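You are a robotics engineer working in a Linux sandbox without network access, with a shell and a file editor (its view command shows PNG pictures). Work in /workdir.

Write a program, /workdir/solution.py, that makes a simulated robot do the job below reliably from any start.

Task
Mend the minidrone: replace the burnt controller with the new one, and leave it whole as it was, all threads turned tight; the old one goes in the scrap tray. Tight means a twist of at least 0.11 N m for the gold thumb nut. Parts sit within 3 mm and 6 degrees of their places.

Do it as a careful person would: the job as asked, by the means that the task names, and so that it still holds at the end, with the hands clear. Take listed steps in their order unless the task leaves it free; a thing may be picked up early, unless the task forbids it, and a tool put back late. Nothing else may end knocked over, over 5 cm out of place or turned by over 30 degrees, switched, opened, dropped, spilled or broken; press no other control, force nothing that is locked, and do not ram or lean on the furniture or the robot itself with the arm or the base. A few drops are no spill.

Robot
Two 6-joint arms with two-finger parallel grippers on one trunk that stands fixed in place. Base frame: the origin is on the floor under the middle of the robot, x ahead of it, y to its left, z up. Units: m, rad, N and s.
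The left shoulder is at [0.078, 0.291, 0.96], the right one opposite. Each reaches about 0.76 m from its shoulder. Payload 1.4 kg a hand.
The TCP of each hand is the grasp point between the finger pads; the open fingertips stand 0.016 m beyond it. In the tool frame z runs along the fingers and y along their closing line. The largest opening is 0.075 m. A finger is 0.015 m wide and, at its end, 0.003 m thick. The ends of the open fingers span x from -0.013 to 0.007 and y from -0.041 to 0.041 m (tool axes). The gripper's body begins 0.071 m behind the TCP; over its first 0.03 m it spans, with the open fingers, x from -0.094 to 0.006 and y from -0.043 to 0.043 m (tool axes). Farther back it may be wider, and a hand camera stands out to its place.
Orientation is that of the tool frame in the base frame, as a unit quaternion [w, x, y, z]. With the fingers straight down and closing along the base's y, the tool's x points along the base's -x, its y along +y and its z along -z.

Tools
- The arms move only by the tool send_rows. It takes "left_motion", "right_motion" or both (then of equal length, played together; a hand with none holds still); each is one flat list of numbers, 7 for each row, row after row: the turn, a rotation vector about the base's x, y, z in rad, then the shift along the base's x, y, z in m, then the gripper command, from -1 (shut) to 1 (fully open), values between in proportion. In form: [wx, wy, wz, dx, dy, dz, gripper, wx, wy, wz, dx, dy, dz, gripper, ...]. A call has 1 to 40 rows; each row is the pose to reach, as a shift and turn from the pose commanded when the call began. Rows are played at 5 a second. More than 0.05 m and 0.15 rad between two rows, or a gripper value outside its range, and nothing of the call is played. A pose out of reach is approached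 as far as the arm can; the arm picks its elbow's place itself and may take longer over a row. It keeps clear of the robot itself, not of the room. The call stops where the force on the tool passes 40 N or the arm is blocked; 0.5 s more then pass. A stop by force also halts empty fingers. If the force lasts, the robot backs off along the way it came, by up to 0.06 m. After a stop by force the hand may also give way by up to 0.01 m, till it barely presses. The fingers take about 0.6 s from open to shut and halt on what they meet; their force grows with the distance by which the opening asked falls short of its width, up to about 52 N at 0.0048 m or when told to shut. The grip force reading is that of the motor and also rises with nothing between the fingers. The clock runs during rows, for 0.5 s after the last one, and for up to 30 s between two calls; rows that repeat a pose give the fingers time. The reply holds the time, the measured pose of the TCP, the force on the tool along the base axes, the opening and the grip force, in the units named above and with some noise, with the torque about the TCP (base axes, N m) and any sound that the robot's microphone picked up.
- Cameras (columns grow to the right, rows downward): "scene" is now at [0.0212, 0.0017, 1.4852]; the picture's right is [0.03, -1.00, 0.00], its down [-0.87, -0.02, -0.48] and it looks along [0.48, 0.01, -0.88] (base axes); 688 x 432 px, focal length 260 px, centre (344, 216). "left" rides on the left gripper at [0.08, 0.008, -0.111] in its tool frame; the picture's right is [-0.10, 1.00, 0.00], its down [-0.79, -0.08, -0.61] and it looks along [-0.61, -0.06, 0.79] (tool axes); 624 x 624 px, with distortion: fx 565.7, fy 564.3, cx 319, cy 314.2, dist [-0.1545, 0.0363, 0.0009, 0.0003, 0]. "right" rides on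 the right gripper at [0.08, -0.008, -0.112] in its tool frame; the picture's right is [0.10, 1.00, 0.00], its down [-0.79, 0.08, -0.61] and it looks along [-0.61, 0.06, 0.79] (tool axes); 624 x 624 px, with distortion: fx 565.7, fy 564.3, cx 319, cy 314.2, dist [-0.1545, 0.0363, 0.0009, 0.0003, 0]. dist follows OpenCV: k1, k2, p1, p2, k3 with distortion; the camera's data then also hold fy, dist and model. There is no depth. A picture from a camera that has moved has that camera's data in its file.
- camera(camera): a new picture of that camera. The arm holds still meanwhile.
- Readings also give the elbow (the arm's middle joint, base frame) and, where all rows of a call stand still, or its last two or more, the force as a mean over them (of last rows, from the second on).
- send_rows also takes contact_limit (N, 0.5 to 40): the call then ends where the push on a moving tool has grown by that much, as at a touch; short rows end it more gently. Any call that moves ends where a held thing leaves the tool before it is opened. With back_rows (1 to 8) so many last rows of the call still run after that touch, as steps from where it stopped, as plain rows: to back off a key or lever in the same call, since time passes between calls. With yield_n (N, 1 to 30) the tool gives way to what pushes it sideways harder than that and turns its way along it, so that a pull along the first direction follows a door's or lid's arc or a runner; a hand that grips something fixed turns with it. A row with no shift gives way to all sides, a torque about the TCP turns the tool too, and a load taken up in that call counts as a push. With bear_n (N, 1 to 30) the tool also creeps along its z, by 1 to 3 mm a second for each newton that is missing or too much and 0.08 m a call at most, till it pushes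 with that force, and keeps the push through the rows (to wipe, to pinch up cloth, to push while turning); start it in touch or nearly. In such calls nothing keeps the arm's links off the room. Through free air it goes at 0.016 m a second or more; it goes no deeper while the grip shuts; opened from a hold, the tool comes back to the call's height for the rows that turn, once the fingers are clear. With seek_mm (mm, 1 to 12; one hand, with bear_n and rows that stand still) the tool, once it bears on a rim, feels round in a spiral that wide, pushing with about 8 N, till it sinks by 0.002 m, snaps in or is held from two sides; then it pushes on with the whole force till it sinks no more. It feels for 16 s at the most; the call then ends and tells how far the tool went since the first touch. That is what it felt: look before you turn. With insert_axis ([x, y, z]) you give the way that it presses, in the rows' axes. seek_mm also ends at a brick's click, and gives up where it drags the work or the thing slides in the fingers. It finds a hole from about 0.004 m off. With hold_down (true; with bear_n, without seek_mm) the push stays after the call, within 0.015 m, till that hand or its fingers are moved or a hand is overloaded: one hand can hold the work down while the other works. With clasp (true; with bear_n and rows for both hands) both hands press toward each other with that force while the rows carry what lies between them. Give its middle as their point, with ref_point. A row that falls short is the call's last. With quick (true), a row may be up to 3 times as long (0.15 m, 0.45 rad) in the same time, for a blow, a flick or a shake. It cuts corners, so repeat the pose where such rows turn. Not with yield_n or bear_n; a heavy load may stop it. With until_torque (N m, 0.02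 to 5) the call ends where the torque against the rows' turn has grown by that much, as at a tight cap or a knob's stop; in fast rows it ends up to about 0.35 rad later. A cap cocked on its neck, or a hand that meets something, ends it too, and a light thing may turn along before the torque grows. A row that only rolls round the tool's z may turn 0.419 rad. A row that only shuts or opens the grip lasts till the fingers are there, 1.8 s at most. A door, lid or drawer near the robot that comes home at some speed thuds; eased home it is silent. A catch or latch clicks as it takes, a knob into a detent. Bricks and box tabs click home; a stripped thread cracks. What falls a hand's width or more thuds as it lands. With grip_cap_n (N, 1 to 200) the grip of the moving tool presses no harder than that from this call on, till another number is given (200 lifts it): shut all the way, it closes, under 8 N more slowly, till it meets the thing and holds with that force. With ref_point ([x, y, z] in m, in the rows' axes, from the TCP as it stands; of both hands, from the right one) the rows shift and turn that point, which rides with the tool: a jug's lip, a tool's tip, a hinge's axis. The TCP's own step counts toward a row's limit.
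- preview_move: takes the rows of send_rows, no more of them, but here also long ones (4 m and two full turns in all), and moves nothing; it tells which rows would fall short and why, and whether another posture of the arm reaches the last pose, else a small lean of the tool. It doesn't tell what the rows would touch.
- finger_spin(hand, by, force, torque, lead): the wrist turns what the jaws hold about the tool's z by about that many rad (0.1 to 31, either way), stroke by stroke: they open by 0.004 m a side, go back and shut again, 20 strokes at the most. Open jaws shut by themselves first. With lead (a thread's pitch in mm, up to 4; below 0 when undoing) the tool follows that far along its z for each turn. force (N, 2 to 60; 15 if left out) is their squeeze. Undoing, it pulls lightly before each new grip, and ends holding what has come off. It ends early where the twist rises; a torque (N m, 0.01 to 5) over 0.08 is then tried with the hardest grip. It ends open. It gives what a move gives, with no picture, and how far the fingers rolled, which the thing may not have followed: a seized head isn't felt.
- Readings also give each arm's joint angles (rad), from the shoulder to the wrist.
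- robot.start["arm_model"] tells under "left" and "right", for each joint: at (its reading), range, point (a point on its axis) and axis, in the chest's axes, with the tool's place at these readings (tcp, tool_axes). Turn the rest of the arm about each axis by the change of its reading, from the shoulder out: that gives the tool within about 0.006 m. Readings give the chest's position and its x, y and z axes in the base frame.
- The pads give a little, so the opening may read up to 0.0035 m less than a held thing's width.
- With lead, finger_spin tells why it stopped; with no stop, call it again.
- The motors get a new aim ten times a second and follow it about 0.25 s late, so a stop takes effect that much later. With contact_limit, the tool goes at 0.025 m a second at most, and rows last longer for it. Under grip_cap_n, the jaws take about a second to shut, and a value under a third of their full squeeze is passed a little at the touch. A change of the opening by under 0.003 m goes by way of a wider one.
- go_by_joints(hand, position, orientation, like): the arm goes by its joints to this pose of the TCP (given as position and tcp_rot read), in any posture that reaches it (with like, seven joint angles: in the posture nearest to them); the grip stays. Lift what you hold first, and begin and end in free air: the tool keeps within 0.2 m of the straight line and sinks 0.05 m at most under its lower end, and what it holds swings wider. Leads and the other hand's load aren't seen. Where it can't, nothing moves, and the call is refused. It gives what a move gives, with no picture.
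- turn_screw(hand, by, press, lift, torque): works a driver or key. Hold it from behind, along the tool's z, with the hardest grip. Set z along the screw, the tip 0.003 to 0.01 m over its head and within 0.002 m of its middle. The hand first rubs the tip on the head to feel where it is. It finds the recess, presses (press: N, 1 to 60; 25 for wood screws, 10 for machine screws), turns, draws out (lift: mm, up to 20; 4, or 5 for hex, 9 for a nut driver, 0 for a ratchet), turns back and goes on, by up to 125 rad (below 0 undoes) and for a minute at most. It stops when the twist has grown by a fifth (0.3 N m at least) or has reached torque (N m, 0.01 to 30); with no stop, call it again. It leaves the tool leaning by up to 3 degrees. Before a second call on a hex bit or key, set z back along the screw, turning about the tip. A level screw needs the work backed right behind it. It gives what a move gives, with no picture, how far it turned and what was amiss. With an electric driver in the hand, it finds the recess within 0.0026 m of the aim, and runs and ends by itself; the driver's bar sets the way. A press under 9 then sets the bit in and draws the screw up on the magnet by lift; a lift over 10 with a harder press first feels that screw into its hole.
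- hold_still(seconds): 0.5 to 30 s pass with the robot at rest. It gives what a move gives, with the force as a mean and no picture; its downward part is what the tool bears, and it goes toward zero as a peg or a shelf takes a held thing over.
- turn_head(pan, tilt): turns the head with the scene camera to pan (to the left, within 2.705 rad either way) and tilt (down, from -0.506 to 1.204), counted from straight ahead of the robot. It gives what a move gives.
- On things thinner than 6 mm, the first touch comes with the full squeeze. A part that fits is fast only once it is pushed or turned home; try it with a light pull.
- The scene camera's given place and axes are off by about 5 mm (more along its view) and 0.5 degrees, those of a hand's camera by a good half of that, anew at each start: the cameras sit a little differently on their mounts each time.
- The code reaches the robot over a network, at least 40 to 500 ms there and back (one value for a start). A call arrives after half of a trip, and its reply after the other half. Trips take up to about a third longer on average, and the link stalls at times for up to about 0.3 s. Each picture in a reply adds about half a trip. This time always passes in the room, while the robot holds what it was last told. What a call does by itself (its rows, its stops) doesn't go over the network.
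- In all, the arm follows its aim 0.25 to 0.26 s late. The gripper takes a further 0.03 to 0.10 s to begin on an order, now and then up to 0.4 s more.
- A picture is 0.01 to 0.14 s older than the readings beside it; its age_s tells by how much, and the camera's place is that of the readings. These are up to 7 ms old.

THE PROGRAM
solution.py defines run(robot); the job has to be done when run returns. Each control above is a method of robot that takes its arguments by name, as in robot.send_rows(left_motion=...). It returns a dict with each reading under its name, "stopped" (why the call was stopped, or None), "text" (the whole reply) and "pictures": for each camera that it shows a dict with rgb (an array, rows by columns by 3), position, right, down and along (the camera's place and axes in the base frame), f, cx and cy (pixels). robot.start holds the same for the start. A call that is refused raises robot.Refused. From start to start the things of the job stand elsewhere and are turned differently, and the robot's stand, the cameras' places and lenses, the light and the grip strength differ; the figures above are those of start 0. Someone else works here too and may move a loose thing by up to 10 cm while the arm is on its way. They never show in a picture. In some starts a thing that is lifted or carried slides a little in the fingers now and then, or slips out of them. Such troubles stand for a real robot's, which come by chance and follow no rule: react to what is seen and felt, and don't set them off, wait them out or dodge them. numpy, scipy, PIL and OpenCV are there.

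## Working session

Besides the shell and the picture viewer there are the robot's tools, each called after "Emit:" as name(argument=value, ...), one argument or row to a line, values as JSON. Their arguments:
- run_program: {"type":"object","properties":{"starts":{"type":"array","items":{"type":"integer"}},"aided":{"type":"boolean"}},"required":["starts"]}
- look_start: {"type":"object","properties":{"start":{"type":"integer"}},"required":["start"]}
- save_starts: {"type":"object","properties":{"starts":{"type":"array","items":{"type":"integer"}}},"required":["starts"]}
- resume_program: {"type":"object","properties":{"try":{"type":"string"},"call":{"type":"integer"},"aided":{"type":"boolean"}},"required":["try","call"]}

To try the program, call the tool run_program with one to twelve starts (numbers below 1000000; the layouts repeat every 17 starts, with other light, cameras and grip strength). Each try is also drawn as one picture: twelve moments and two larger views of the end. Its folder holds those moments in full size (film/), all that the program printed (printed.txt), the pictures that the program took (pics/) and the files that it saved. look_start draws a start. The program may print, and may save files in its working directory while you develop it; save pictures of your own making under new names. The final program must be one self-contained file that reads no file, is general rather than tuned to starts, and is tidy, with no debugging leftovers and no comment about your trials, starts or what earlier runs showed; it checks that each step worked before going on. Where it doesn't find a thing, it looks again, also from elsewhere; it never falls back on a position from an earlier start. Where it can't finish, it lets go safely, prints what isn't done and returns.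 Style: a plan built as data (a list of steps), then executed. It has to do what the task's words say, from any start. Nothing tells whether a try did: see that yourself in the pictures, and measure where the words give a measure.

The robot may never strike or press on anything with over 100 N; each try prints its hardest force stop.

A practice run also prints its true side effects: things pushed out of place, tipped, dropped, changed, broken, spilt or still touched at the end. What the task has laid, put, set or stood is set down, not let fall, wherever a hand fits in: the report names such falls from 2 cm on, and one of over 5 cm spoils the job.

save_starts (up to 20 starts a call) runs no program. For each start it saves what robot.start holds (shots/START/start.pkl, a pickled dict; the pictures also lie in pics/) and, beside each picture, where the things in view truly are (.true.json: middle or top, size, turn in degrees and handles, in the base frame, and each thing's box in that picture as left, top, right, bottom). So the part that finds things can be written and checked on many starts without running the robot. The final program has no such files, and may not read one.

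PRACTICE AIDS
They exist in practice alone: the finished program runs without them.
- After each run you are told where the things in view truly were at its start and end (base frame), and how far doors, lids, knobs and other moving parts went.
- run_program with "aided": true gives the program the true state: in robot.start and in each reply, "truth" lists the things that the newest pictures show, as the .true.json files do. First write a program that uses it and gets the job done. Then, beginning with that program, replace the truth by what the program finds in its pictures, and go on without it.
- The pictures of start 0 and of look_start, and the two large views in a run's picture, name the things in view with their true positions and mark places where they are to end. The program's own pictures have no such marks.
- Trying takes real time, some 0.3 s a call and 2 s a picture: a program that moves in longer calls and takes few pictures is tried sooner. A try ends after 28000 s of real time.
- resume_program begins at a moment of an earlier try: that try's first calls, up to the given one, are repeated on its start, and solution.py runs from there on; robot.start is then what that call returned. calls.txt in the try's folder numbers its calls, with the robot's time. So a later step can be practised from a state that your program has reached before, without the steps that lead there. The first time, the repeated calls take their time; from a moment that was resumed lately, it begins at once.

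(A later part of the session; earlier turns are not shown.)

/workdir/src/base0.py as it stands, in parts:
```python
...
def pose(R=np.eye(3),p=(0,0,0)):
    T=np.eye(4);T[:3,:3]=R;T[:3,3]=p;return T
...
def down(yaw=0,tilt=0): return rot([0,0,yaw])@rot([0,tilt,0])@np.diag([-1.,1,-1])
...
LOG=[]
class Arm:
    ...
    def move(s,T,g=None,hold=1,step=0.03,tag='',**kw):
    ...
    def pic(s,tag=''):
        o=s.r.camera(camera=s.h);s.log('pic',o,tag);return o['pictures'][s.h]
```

View /workdir/tmp/a.png

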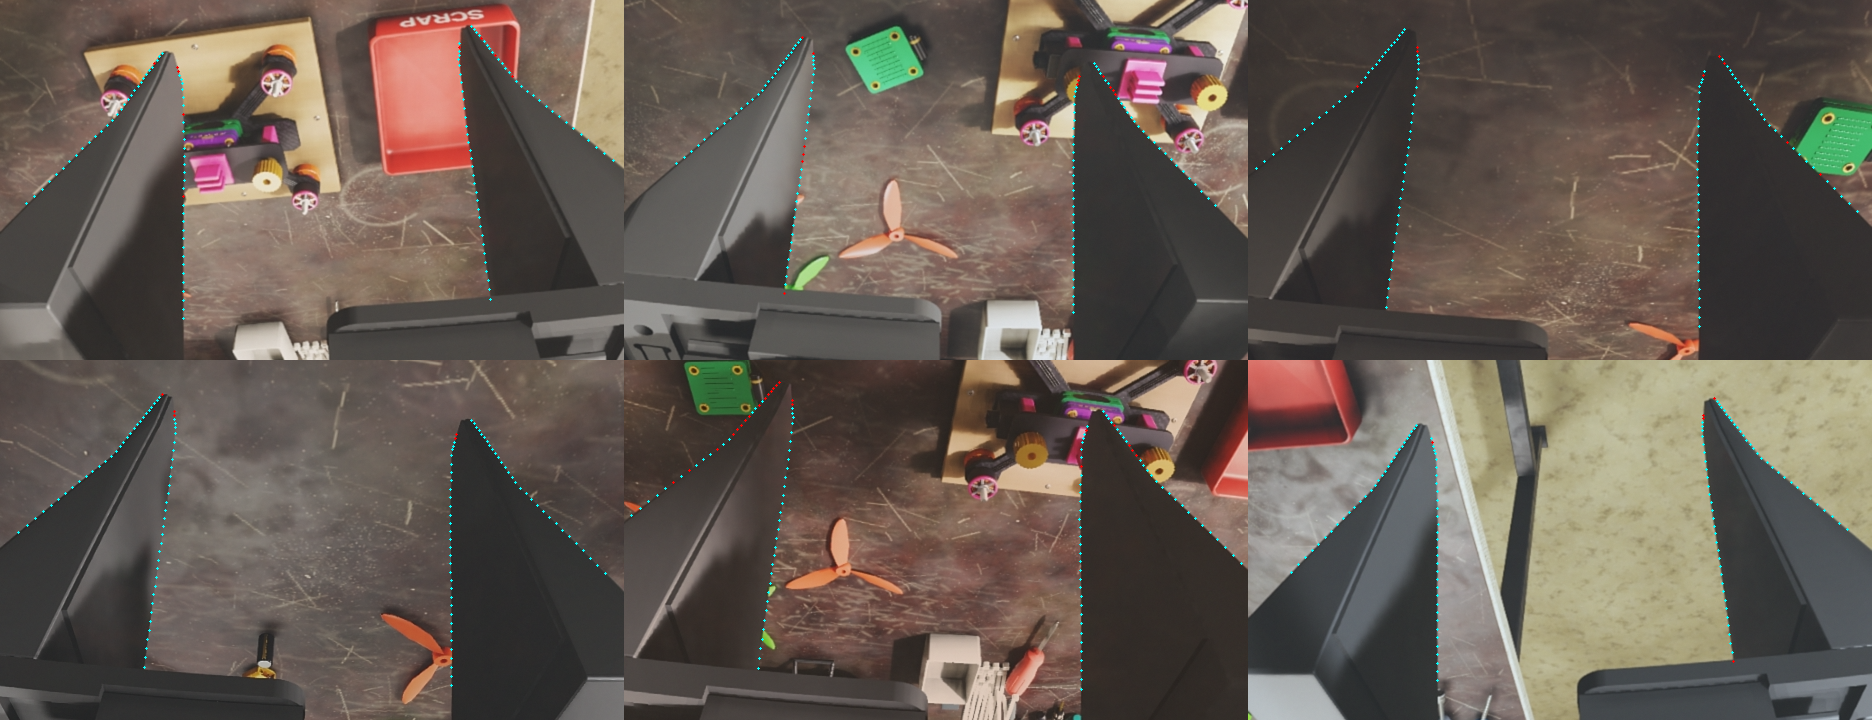

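```bash
cd /workdir; cat src/base0.py > solution.py; cat >> solution.py <<'EOF'
def run(robot):
    T={t['name']:t for t in robot.start['truth'] if 'centre' in t}
    c=np.array(T['minidrone frame']['centre'])
    L=Arm(robot,'left');R=Arm(robot,'right')
    for A,B,sg in ((R,L,1),(L,R,-1)):
        if np.hypot(c[0]-0.06,c[1]+0.3*sg)>0.5: continue
        B.move(pose(down(),[0.28,0.38*sg,0.98]),g=1)
        az=np.arctan2(c[1]+0.3*sg,c[0]-0.06);e=np.array([np.cos(az),np.sin(az),0])
        for yaw,tilt,back,z,g in [(az,-.2,0.06,0.96,1),(az,-.35,0.06,0.92,1),(az,-.35,0.10,0.90,0),(az,-.35,0.06,0.89,-0.6),(az+0.7,-.35,0.04,0.89,1),(az-0.7,-.35,0.04,0.89,0),(az,-.35,0.13,0.88,1)]:
            p=np.r_[c[:2],z]-e*back
            A.move(pose(down(yaw,tilt),p),g=g,hold=3,tag='pose');A.pic('pose')
    pickle.dump((robot.start,LOG),open('log.pkl','wb'))
EOF
```

```text
(no output)
```

Emit:
run_program(
  starts=[0,1,2,3,5,7,9,10,11,12,13,14],
  aided=true,
)

```text
start 0: the program ran to its end; ended at 22 s after 15 calls; force stops 0; side effects: none; picture: runs/008_start0/film.png
truly, at the start (base frame, m): new controller middle [0.442, -0.155, 0.784], turned -41.0 degrees; purple flight board middle [0.484, 0.06, 0.82], turned -90.0 degrees; canopy plate middle [0.484, 0.06, 0.842], turned -90.0 degrees; gold thumb nut middle [0.484, 0.102, 0.844], turned -90.0 degrees; gold thumb nut middle [0.484, 0.018, 0.844], turned -90.0 degrees; burnt controller middle [0.484, 0.064, 0.811], turned -90.0 degrees; scrap tray top [0.471, 0.232, 0.784], turned 90.0 degrees; scrap tray middle [0.471, 0.232, 0.794], turned -90.0 degrees; minidrone frame middle [0.484, 0.06, 0.815], turned -90.0 degrees
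truly, at the end (base frame, m): new controller middle [0.442, -0.155, 0.784], turned -41.0 degrees; purple flight board middle [0.484, 0.06, 0.82], turned -90.0 degrees; canopy plate middle [0.484, 0.06, 0.842], turned -90.0 degrees; gold thumb nut middle [0.484, 0.102, 0.844], turned -90.0 degrees; gold thumb nut middle [0.484, 0.018, 0.844], turned -90.0 degrees; burnt controller middle [0.484, 0.064, 0.811], turned -90.0 degrees; minidrone frame middle [0.484, 0.06, 0.815], turned -90.0 degrees; scrap tray middle [0.471, 0.232, 0.794], turned -90.0 degrees; orange left-turning propeller middle [0.676, -0.1, 0.783], turned -171.0 degrees; capacitor middle [0.671, -0.351, 0.79], turned -170.0 degrees

start 1: the program ran to its end; ended at 43 s after 30 calls; force stops 0; side effects: none; picture: runs/008_start1/film.png
truly, at the start (base frame, m): new controller middle [0.407, -0.203, 0.784], turned -63.0 degrees; purple flight board middle [0.384, -0.04, 0.82], turned -90.0 degrees; canopy plate middle [0.384, -0.04, 0.842], turned -90.0 degrees; gold thumb nut middle [0.384, 0.002, 0.844], turned -90.0 degrees; gold thumb nut middle [0.384, -0.082, 0.844], turned -90.0 degrees; burnt controller middle [0.384, -0.036, 0.811], turned -90.0 degrees; scrap tray top [0.371, 0.132, 0.784], turned 90.0 degrees; scrap tray middle [0.371, 0.132, 0.794], turned -90.0 degrees; minidrone frame middle [0.384, -0.04, 0.815], turned -90.0 degrees; orange left-turning propeller middle [0.576, -0.2, 0.783], turned -171.0 degrees; orange right-turning propeller middle [0.561, -0.342, 0.783], turned -134.0 degrees
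truly, at the end (base frame, m): new controller middle [0.407, -0.203, 0.784], turned -63.0 degrees; purple flight board middle [0.384, -0.04, 0.82], turned -90.0 degrees; canopy plate middle [0.384, -0.04, 0.842], turned -90.0 degrees; gold thumb nut middle [0.383, 0.002, 0.844], turned -90.0 degrees; gold thumb nut middle [0.384, -0.082, 0.844], turned -90.0 degrees; burnt controller middle [0.384, -0.036, 0.811], turned -90.0 degrees; scrap tray top [0.371, 0.132, 0.784], turned 90.0 degrees; scrap tray middle [0.371, 0.132, 0.794], turned -90.0 degrees; minidrone frame middle [0.384, -0.04, 0.815], turned -90.0 degrees; orange right-turning propeller middle [0.561, -0.342, 0.783], turned -134.0 degrees; capacitor middle [0.571, -0.451, 0.79], turned -170.0 degrees; spare battery connector middle [0.613, -0.453, 0.784], turned 131.0 degrees; orange left-turning propeller middle [0.576, -0.2, 0.783], turned -171.0 degrees; purple battery plug middle [0.639, -0.451, 0.784], turned 96.0 degrees; battery lead middle [0.626, -0.511, 0.79]; battery lead middle [0.634, -0.511, 0.79]

start 2: the program ran to its end; ended at 21 s after 15 calls; force stops 0; side effects: none; picture: runs/008_start2/film.png
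truly, at the start (base frame, m): new controller middle [0.35, -0.294, 0.784], turned -52.0 degrees; purple flight board middle [0.434, -0.04, 0.82], turned -90.0 degrees; canopy plate middle [0.434, -0.04, 0.842], turned -90.0 degrees; gold thumb nut middle [0.434, 0.002, 0.844], turned -90.0 degrees; gold thumb nut middle [0.434, -0.082, 0.844], turned -90.0 degrees; burnt controller middle [0.434, -0.036, 0.811], turned -90.0 degrees; scrap tray top [0.421, 0.132, 0.784], turned 90.0 degrees; minidrone frame middle [0.434, -0.04, 0.815], turned -90.0 degrees; scrap tray middle [0.421, 0.132, 0.794], turned -90.0 degrees; orange left-turning propeller middle [0.626, -0.2, 0.783], turned -171.0 degrees
truly, at the end (base frame, m): new controller middle [0.35, -0.294, 0.784], turned -52.0 degrees; purple flight board middle [0.434, -0.04, 0.82], turned -90.0 degrees; canopy plate middle [0.434, -0.04, 0.842], turned -90.0 degrees; gold thumb nut middle [0.434, 0.002, 0.844], turned -90.0 degrees; gold thumb nut middle [0.434, -0.082, 0.844], turned -90.0 degrees; burnt controller middle [0.434, -0.036, 0.811], turned -90.0 degrees; scrap tray top [0.421, 0.132, 0.784], turned 90.0 degrees; minidrone frame middle [0.434, -0.04, 0.815], turned -90.0 degrees; scrap tray middle [0.421, 0.132, 0.794], turned -90.0 degrees; orange left-turning propeller middle [0.626, -0.2, 0.783], turned -171.0 degrees; orange right-turning propeller middle [0.611, -0.342, 0.783], turned -134.0 degrees

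start 3: the program ran to its end; ended at 22 s after 15 calls; force stops 0; side effects: none; picture: runs/008_start3/film.png
truly, at the start (base frame, m): new controller middle [0.435, -0.183, 0.784], turned 127.0 degrees; purple flight board middle [0.434, -0.04, 0.82], turned -90.0 degrees; canopy plate middle [0.434, -0.04, 0.842], turned -90.0 degrees; gold thumb nut middle [0.434, 0.002, 0.844], turned -90.0 degrees; gold thumb nut middle [0.434, -0.082, 0.844], turned -90.0 degrees; burnt controller middle [0.434, -0.036, 0.811], turned -90.0 degrees; scrap tray top [0.421, 0.132, 0.784], turned 90.0 degrees; scrap tray middle [0.421, 0.132, 0.794], turned -90.0 degrees; minidrone frame middle [0.434, -0.04, 0.815], turned -90.0 degrees; orange left-turning propeller middle [0.626, -0.2, 0.783], turned -171.0 degrees; orange right-turning propeller middle [0.611, -0.342, 0.783], turned -134.0 degrees
truly, at the end (base frame, m): new controller middle [0.435, -0.183, 0.784], turned 127.0 degrees; purple flight board middle [0.434, -0.04, 0.82], turned -90.0 degrees; canopy plate middle [0.434, -0.04, 0.842], turned -90.0 degrees; gold thumb nut middle [0.434, 0.002, 0.844], turned -90.0 degrees; gold thumb nut middle [0.434, -0.082, 0.844], turned -90.0 degrees; burnt controller middle [0.434, -0.036, 0.811], turned -90.0 degrees; scrap tray top [0.421, 0.132, 0.784], turned 90.0 degrees; minidrone frame middle [0.434, -0.04, 0.815], turned -90.0 degrees; scrap tray middle [0.421, 0.132, 0.794], turned -90.0 degrees; orange left-turning propeller middle [0.626, -0.2, 0.783], turned -171.0 degrees; orange right-turning propeller middle [0.611, -0.342, 0.783], turned -134.0 degrees; green left-turning propeller middle [0.715, -0.291, 0.783], turned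 152.0 degrees

start 5: the program ran to its end; ended at 47 s after 30 calls; force stops 0; side effects: none; picture: runs/008_start5/film.png
truly, at the start (base frame, m): new controller middle [0.426, -0.171, 0.784], turned 45.0 degrees; purple flight board middle [0.434, 0.01, 0.82], turned -90.0 degrees; canopy plate middle [0.434, 0.01, 0.842], turned -90.0 degrees; gold thumb nut middle [0.434, 0.052, 0.844], turned -90.0 degrees; gold thumb nut middle [0.434, -0.032, 0.844], turned -90.0 degrees; burnt controller middle [0.434, 0.014, 0.811], turned -90.0 degrees; scrap tray top [0.421, 0.182, 0.784], turned 90.0 degrees; minidrone frame middle [0.434, 0.01, 0.815], turned -90.0 degrees; scrap tray middle [0.421, 0.182, 0.794], turned -90.0 degrees; capacitor middle [0.621, -0.401, 0.79], turned -170.0 degrees
truly, at the end (base frame, m): new controller middle [0.426, -0.171, 0.784], turned 45.0 degrees; purple flight board middle [0.434, 0.01, 0.82], turned -90.0 degrees; canopy plate middle [0.434, 0.01, 0.842], turned -90.0 degrees; gold thumb nut middle [0.434, 0.052, 0.844], turned -90.0 degrees; gold thumb nut middle [0.434, -0.032, 0.844], turned -90.0 degrees; burnt controller middle [0.434, 0.014, 0.811], turned -90.0 degrees; minidrone frame middle [0.434, 0.01, 0.815], turned -90.0 degrees; scrap tray middle [0.421, 0.182, 0.794], turned -90.0 degrees; capacitor middle [0.621, -0.401, 0.79], turned -170.0 degrees; orange left-turning propeller middle [0.626, -0.15, 0.783], turned -171.0 degrees; orange right-turning propeller middle [0.611, -0.292, 0.783], turned -134.0 degrees; spare battery connector middle [0.663, -0.403, 0.784], turned 131.0 degrees; battery lead middle [0.676, -0.461, 0.79]

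start 7: the program ran to its end; ended at 48 s after 30 calls; force stops 0; side effects: none; picture: runs/008_start7/film.png
truly, at the start (base frame, m): new controller middle [0.391, -0.143, 0.784], turned 51.0 degrees; purple flight board middle [0.384, 0.01, 0.82], turned -90.0 degrees; canopy plate middle [0.384, 0.01, 0.842], turned -90.0 degrees; gold thumb nut middle [0.384, 0.052, 0.844], turned -90.0 degrees; gold thumb nut middle [0.384, -0.032, 0.844], turned -90.0 degrees; burnt controller middle [0.384, 0.014, 0.811], turned -90.0 degrees; scrap tray top [0.371, 0.182, 0.784], turned 90.0 degrees; minidrone frame middle [0.384, 0.01, 0.815], turned -90.0 degrees; scrap tray middle [0.371, 0.182, 0.794], turned -90.0 degrees; orange left-turning propeller middle [0.576, -0.15, 0.783], turned -171.0 degrees; orange right-turning propeller middle [0.561, -0.292, 0.783], turned -134.0 degrees
truly, at the end (base frame, m): new controller middle [0.391, -0.143, 0.784], turned 51.0 degrees; purple flight board middle [0.384, 0.01, 0.82], turned -90.0 degrees; canopy plate middle [0.384, 0.01, 0.842], turned -90.0 degrees; gold thumb nut middle [0.384, 0.052, 0.844], turned -90.0 degrees; gold thumb nut middle [0.384, -0.032, 0.844], turned -90.0 degrees; burnt controller middle [0.384, 0.014, 0.811], turned -90.0 degrees; scrap tray middle [0.371, 0.182, 0.794], turned -90.0 degrees; minidrone frame middle [0.384, 0.01, 0.815], turned -90.0 degrees; capacitor middle [0.571, -0.401, 0.79], turned -170.0 degrees; orange right-turning propeller middle [0.561, -0.292, 0.783], turned -134.0 degrees; spare battery connector middle [0.613, -0.403, 0.784], turned 131.0 degrees; orange left-turning propeller middle [0.576, -0.15, 0.783], turned -171.0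 degrees; battery lead middle [0.626, -0.461, 0.79]; purple battery plug middle [0.639, -0.401, 0.784], turned 96.0 degrees; battery lead middle [0.633, -0.461, 0.79]; purple flight battery middle [0.62, -0.545, 0.795], turned -92.0 degrees
truly, parts that move: beeper switch turns from -16 (shut) to 16 (open) degrees: -16 at the start, -16 to -16 on the way, -16 at the end

start 9: the program ran to its end; ended at 23 s after 15 calls; force stops 0; side effects: none; picture: runs/008_start9/film.png
truly, at the start (base frame, m): new controller middle [0.518, -0.189, 0.784], turned -94.0 degrees; purple flight board middle [0.434, -0.04, 0.82], turned -90.0 degrees; canopy plate middle [0.434, -0.04, 0.842], turned -90.0 degrees; gold thumb nut middle [0.434, 0.002, 0.844], turned -90.0 degrees; gold thumb nut middle [0.434, -0.082, 0.844], turned -90.0 degrees; burnt controller middle [0.434, -0.036, 0.811], turned -90.0 degrees; scrap tray top [0.421, 0.132, 0.784], turned 90.0 degrees; minidrone frame middle [0.434, -0.04, 0.815], turned -90.0 degrees; scrap tray middle [0.421, 0.132, 0.794], turned -90.0 degrees; orange left-turning propeller middle [0.626, -0.2, 0.783], turned -171.0 degrees
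truly, at the end (base frame, m): new controller middle [0.518, -0.189, 0.784], turned -94.0 degrees; purple flight board middle [0.434, -0.04, 0.82], turned -90.0 degrees; canopy plate middle [0.434, -0.04, 0.842], turned -90.0 degrees; gold thumb nut middle [0.434, 0.002, 0.844], turned -90.0 degrees; gold thumb nut middle [0.434, -0.082, 0.844], turned -90.0 degrees; burnt controller middle [0.434, -0.036, 0.811], turned -90.0 degrees; scrap tray top [0.421, 0.132, 0.784], turned 90.0 degrees; minidrone frame middle [0.434, -0.04, 0.815], turned -90.0 degrees; scrap tray middle [0.421, 0.132, 0.794], turned -90.0 degrees; orange left-turning propeller middle [0.626, -0.2, 0.783], turned -171.0 degrees; orange right-turning propeller middle [0.611, -0.342, 0.783], turned -134.0 degrees

start 10: the program ran to its end; ended at 22 s after 15 calls; force stops 0; side effects: none; picture: runs/008_start10/film.png
truly, at the start (base frame, m): new controller middle [0.451, -0.248, 0.784], turned 17.0 degrees; purple flight board middle [0.434, -0.04, 0.82], turned -90.0 degrees; canopy plate middle [0.434, -0.04, 0.842], turned -90.0 degrees; gold thumb nut middle [0.434, 0.002, 0.844], turned -90.0 degrees; gold thumb nut middle [0.434, -0.082, 0.844], turned -90.0 degrees; burnt controller middle [0.434, -0.036, 0.811], turned -90.0 degrees; scrap tray top [0.421, 0.132, 0.784], turned 90.0 degrees; scrap tray middle [0.421, 0.132, 0.794], turned -90.0 degrees; minidrone frame middle [0.434, -0.04, 0.815], turned -90.0 degrees; orange left-turning propeller middle [0.626, -0.2, 0.783], turned -171.0 degrees; orange right-turning propeller middle [0.611, -0.342, 0.783], turned -134.0 degrees
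truly, at the end (base frame, m): new controller middle [0.451, -0.248, 0.784], turned 17.0 degrees; purple flight board middle [0.434, -0.04, 0.82], turned -90.0 degrees; canopy plate middle [0.434, -0.04, 0.842], turned -90.0 degrees; gold thumb nut middle [0.434, 0.002, 0.844], turned -90.0 degrees; gold thumb nut middle [0.434, -0.082, 0.844], turned -90.0 degrees; burnt controller middle [0.434, -0.036, 0.811], turned -90.0 degrees; scrap tray top [0.421, 0.132, 0.784], turned 90.0 degrees; minidrone frame middle [0.434, -0.04, 0.815], turned -90.0 degrees; scrap tray middle [0.421, 0.132, 0.794], turned -90.0 degrees; orange left-turning propeller middle [0.626, -0.2, 0.783], turned -171.0 degrees; green left-turning propeller middle [0.715, -0.291, 0.783], turned 152.0 degrees

start 11: the program ran to its end; ended at 41 s after 30 calls; force stops 0; side effects: none; picture: runs/008_start11/film.png
truly, at the start (base frame, m): new controller middle [0.364, -0.166, 0.784], turned -28.0 degrees; purple flight board middle [0.434, 0.01, 0.82], turned -90.0 degrees; canopy plate middle [0.434, 0.01, 0.842], turned -90.0 degrees; gold thumb nut middle [0.434, 0.052, 0.844], turned -90.0 degrees; gold thumb nut middle [0.434, -0.032, 0.844], turned -90.0 degrees; burnt controller middle [0.434, 0.014, 0.811], turned -90.0 degrees; minidrone frame middle [0.434, 0.01, 0.815], turned -90.0 degrees; scrap tray middle [0.421, 0.182, 0.794], turned -90.0 degrees; capacitor middle [0.621, -0.401, 0.79], turned -170.0 degrees
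truly, at the end (base frame, m): new controller middle [0.364, -0.166, 0.784], turned -28.0 degrees; purple flight board middle [0.434, 0.01, 0.82], turned -90.0 degrees; canopy plate middle [0.434, 0.01, 0.842], turned -90.0 degrees; gold thumb nut middle [0.434, 0.052, 0.844], turned -90.0 degrees; gold thumb nut middle [0.434, -0.032, 0.844], turned -90.0 degrees; burnt controller middle [0.434, 0.014, 0.811], turned -90.0 degrees; scrap tray top [0.421, 0.182, 0.784], turned 90.0 degrees; minidrone frame middle [0.434, 0.01, 0.815], turned -90.0 degrees; scrap tray middle [0.421, 0.182, 0.794], turned -90.0 degrees; capacitor middle [0.621, -0.401, 0.79], turned -170.0 degrees; orange left-turning propeller middle [0.626, -0.15, 0.783], turned -171.0 degrees; orange right-turning propeller middle [0.611, -0.292, 0.783], turned -134.0 degrees; spare battery connector middle [0.663, -0.403, 0.784], turned 131.0 degrees; battery lead middle [0.676, -0.461, 0.79]
truly, parts that move: beeper switch turns from -16 (shut) to 16 (open) degrees: -16 at the start, -16 to -16 on the way, -16 at the end

start 12: the program ran to its end; ended at 39 s after 30 calls; force stops 0; side effects: none; picture: runs/008_start12/film.png
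truly, at the start (base frame, m): new controller middle [0.404, -0.184, 0.784], turned -82.0 degrees; purple flight board middle [0.384, 0.06, 0.82], turned -90.0 degrees; canopy plate middle [0.384, 0.06, 0.842], turned -90.0 degrees; gold thumb nut middle [0.384, 0.102, 0.844], turned -90.0 degrees; gold thumb nut middle [0.384, 0.018, 0.844], turned -90.0 degrees; burnt controller middle [0.384, 0.064, 0.811], turned -90.0 degrees; scrap tray top [0.371, 0.232, 0.784], turned 90.0 degrees; scrap tray middle [0.371, 0.232, 0.794], turned -90.0 degrees; minidrone frame middle [0.384, 0.06, 0.815], turned -90.0 degrees; orange left-turning propeller middle [0.576, -0.1, 0.783], turned -171.0 degrees; orange right-turning propeller middle [0.561, -0.242, 0.783], turned -134.0 degrees
truly, at the end (base frame, m): new controller middle [0.404, -0.184, 0.784], turned -82.0 degrees; purple flight board middle [0.384, 0.06, 0.82], turned -90.0 degrees; canopy plate middle [0.384, 0.06, 0.842], turned -90.0 degrees; gold thumb nut middle [0.384, 0.102, 0.844], turned -90.0 degrees; gold thumb nut middle [0.384, 0.018, 0.844], turned -90.0 degrees; burnt controller middle [0.384, 0.064, 0.811], turned -90.0 degrees; minidrone frame middle [0.384, 0.06, 0.815], turned -90.0 degrees; scrap tray middle [0.371, 0.232, 0.794], turned -90.0 degrees; capacitor middle [0.571, -0.351, 0.79], turned -170.0 degrees; orange right-turning propeller middle [0.561, -0.242, 0.783], turned -134.0 degrees; spare battery connector middle [0.613, -0.353, 0.784], turned 131.0 degrees; battery lead middle [0.626, -0.411, 0.79]; battery lead middle [0.633, -0.411, 0.79]; orange left-turning propeller middle [0.576, -0.1, 0.783], turned -171.0 degrees; purple flight battery middle [0.62, -0.495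, 0.795], turned -92.0 degrees; purple battery plug middle [0.639, -0.351, 0.784], turned 96.0 degrees
truly, parts that move: transmitter model wheel turns from 0 (shut) to 360 (open) degrees: -0 at the start, -0 to -0 on the way, -0 at the end

start 13: the program ran to its end; ended at 18 s after 15 calls; force stops 0; side effects: none; picture: runs/008_start13/film.png
truly, at the start (base frame, m): new controller middle [0.306, -0.237, 0.784], turned 4.0 degrees; purple flight board middle [0.384, -0.09, 0.82], turned -90.0 degrees; canopy plate middle [0.384, -0.09, 0.842], turned -90.0 degrees; gold thumb nut middle [0.384, -0.048, 0.844], turned -90.0 degrees; gold thumb nut middle [0.384, -0.132, 0.844], turned -90.0 degrees; burnt controller middle [0.384, -0.086, 0.811], turned -90.0 degrees; scrap tray top [0.371, 0.082, 0.784], turned 90.0 degrees; minidrone frame middle [0.384, -0.09, 0.815], turned -90.0 degrees; scrap tray middle [0.371, 0.082, 0.794], turned -90.0 degrees; orange left-turning propeller middle [0.576, -0.25, 0.783], turned -171.0 degrees; orange right-turning propeller middle [0.561, -0.392, 0.783], turned -134.0 degrees; capacitor middle [0.571, -0.501, 0.79], turned -170.0 degrees
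truly, at the end (base frame, m): new controller middle [0.306, -0.237, 0.784], turned 4.0 degrees; purple flight board middle [0.384, -0.09, 0.82], turned -90.0 degrees; canopy plate middle [0.384, -0.09, 0.842], turned -90.0 degrees; gold thumb nut middle [0.384, -0.048, 0.844], turned -90.0 degrees; gold thumb nut middle [0.384, -0.132, 0.844], turned -90.0 degrees; burnt controller middle [0.384, -0.086, 0.811], turned -90.0 degrees; scrap tray top [0.371, 0.082, 0.784], turned 90.0 degrees; minidrone frame middle [0.384, -0.09, 0.815], turned -90.0 degrees; scrap tray middle [0.371, 0.082, 0.794], turned -90.0 degrees; orange left-turning propeller middle [0.576, -0.25, 0.783], turned -171.0 degrees; orange right-turning propeller middle [0.561, -0.392, 0.783], turned -134.0 degrees

start 14: the program ran to its end; ended at 21 s after 15 calls; force stops 0; side effects: none; picture: runs/008_start14/film.png
truly, at the start (base frame, m): new controller middle [0.505, -0.108, 0.784], turned 49.0 degrees; purple flight board middle [0.484, 0.06, 0.82], turned -90.0 degrees; canopy plate middle [0.484, 0.06, 0.842], turned -90.0 degrees; gold thumb nut middle [0.484, 0.102, 0.844], turned -90.0 degrees; gold thumb nut middle [0.484, 0.018, 0.844], turned -90.0 degrees; burnt controller middle [0.484, 0.064, 0.811], turned -90.0 degrees; scrap tray top [0.471, 0.232, 0.784], turned 90.0 degrees; scrap tray middle [0.471, 0.232, 0.794], turned -90.0 degrees; minidrone frame middle [0.484, 0.06, 0.815], turned -90.0 degrees
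truly, at the end (base frame, m): new controller middle [0.505, -0.108, 0.784], turned 49.0 degrees; purple flight board middle [0.484, 0.06, 0.82], turned -90.0 degrees; canopy plate middle [0.484, 0.06, 0.842], turned -90.0 degrees; gold thumb nut middle [0.484, 0.102, 0.844], turned -90.0 degrees; gold thumb nut middle [0.484, 0.018, 0.844], turned -90.0 degrees; burnt controller middle [0.484, 0.064, 0.811], turned -90.0 degrees; minidrone frame middle [0.484, 0.06, 0.815], turned -90.0 degrees; scrap tray middle [0.471, 0.232, 0.794], turned -90.0 degrees; orange left-turning propeller middle [0.676, -0.1, 0.783], turned -171.0 degrees; capacitor middle [0.671, -0.351, 0.79], turned -170.0 degrees
```

```bash
cd /workdir; ls runs; df -h . | tail -1; du -sh runs
```

```text
002_start1
003_start1
004_start2
005_start1
005_start3
005_start7
006_start1
006_start7
007_start1
007_start10
007_start7
008_start0
008_start1
008_start10
008_start11
008_start12
008_start13
008_start14
008_start2
008_start3
008_start5
008_start7
008_start9
/dev/vda        252G  2.0G   80G   3% /
566M	runs
```

```bash
cd /workdir; ls; ls src tmp runs; cat src/base0.py
```

```text
pics
runs
shots
solution.py
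src
start0
tmp
runs:
002_start1
003_start1
004_start2
005_start1
005_start3
005_start7
006_start1
006_start7
007_start1
007_start10
007_start7
008_start0
008_start1
008_start10
008_start11
008_start12
008_start13
008_start14
008_start2
008_start3
008_start5
008_start7
008_start9

src:
base0.py
vis0.py

tmp:
a.png
an1.py
an2.py
b.png
ba0.py
fing.py
fing2.py
kin0.py
mont.py
scenes0.png
scenes1.png
t1.py
import numpy as np, pickle, time, cv2
from scipy.spatial.transform import Rotation as Rot
np.set_printoptions(precision=4,suppress=True,linewidth=200)
def rot(v): return Rot.from_rotvec(v).as_matrix()
def rotvec(R): return Rot.from_matrix(R).as_rotvec()
def pose(R=np.eye(3),p=(0,0,0)):
    T=np.eye(4);T[:3,:3]=R;T[:3,3]=p;return T
def inv(T): return pose(T[:3,:3].T,-T[:3,:3].T@T[:3,3])
def q2R(q): return Rot.from_quat([q[1],q[2],q[3],q[0]]).as_matrix()
def down(yaw=0,tilt=0): return rot([0,0,yaw])@rot([0,tilt,0])@np.diag([-1.,1,-1])
IDX=[0,1,3,4,5,6]
class Kin:
    def __init__(s,st,h):
        m=st['arm_model'][h]
        s.A=np.array(m['axis'])[IDX];s.A/=np.linalg.norm(s.A,axis=1)[:,None];s.P=np.array(m['point'])[IDX]+st['chest position'];s.q0=np.array(m['at'])[IDX]
        s.T0=pose(Rot.from_matrix(np.array(m['tool_axes']).T).as_matrix(),np.array(m['tcp'])+st['chest position'])
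        s.range=np.array(m['range'])[IDX]
    def fk(s,q,jac=False):
        T=np.eye(4);pts=[];ax=[]
        for a,p,d in zip(s.A,s.P,q-s.q0):
            pts.append(T[:3,:3]@p+T[:3,3]);ax.append(T[:3,:3]@a)
            R=cv2.Rodrigues(a*d)[0];T=T@pose(R,p-R@p)
        T=T@s.T0
        if not jac: return T
        ax=np.array(ax)
        return T,np.r_[np.cross(ax,T[:3,3]-np.array(pts)).T,ax.T]
    def ik(s,T,q):
        q=np.array(q,float)
        for _ in range(60):
            F,J=s.fk(q,True)
            e=np.r_[T[:3,3]-F[:3,3],rotvec(T[:3,:3]@F[:3,:3].T)]
            if np.abs(e).max()<1e-6: return q
            d=np.linalg.solve(J.T@J+1e-6*np.eye(6),J.T@e)
            q+=d*min(1,0.4/np.abs(d).max())
        return None
LOG=[]
class Arm:
    def __init__(s,robot,h):
        s.r=robot;s.h=h;s.k=Kin(robot.start,h);s.g=1
        s.take(robot.start);s.cmd=s.read.copy()
    def take(s,o):
        s.o=o;s.read=pose(q2R(o[s.h+'_tcp_rot']),o[s.h+'_position'])
        s.q=s.k.ik(s.read,np.array(o[s.h+'_joint angles'])[IDX])
    def log(s,kind,o,tag=''):
        LOG.append(dict(kind=kind,h=s.h,cmd=s.cmd.copy(),o=o,tag=tag))
    def move(s,T,g=None,hold=1,step=0.03,tag='',**kw):
        g=s.g if g is None else g
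        d=T[:3,3]-s.cmd[:3,3]; w=rotvec(T[:3,:3]@s.cmd[:3,:3].T)
        n=int(max(np.linalg.norm(d)/step,np.linalg.norm(w)/0.12))+1
        rows=[]
        for i in list(range(1,n+1))+[n]*hold: rows+=list(w*i/n)+list(d*i/n)+[g]
        o=s.r.send_rows(**{s.h+'_motion':[float(x) for x in rows]},**kw)
        s.cmd=T.copy();s.g=g;s.take(o);s.log('move',o,tag)
        return o
    def joints(s,T,tag=''):
        q=Rot.from_matrix(T[:3,:3]).as_quat()
        o=s.r.go_by_joints(hand=s.h,position=[float(x) for x in T[:3,3]],orientation=[float(x) for x in (q[3],*q[:3])])
        s.cmd=T.copy();s.take(o);s.log('joints',o,tag);return o
    def pic(s,tag=''):
        o=s.r.camera(camera=s.h);s.log('pic',o,tag);return o['pictures'][s.h]
```

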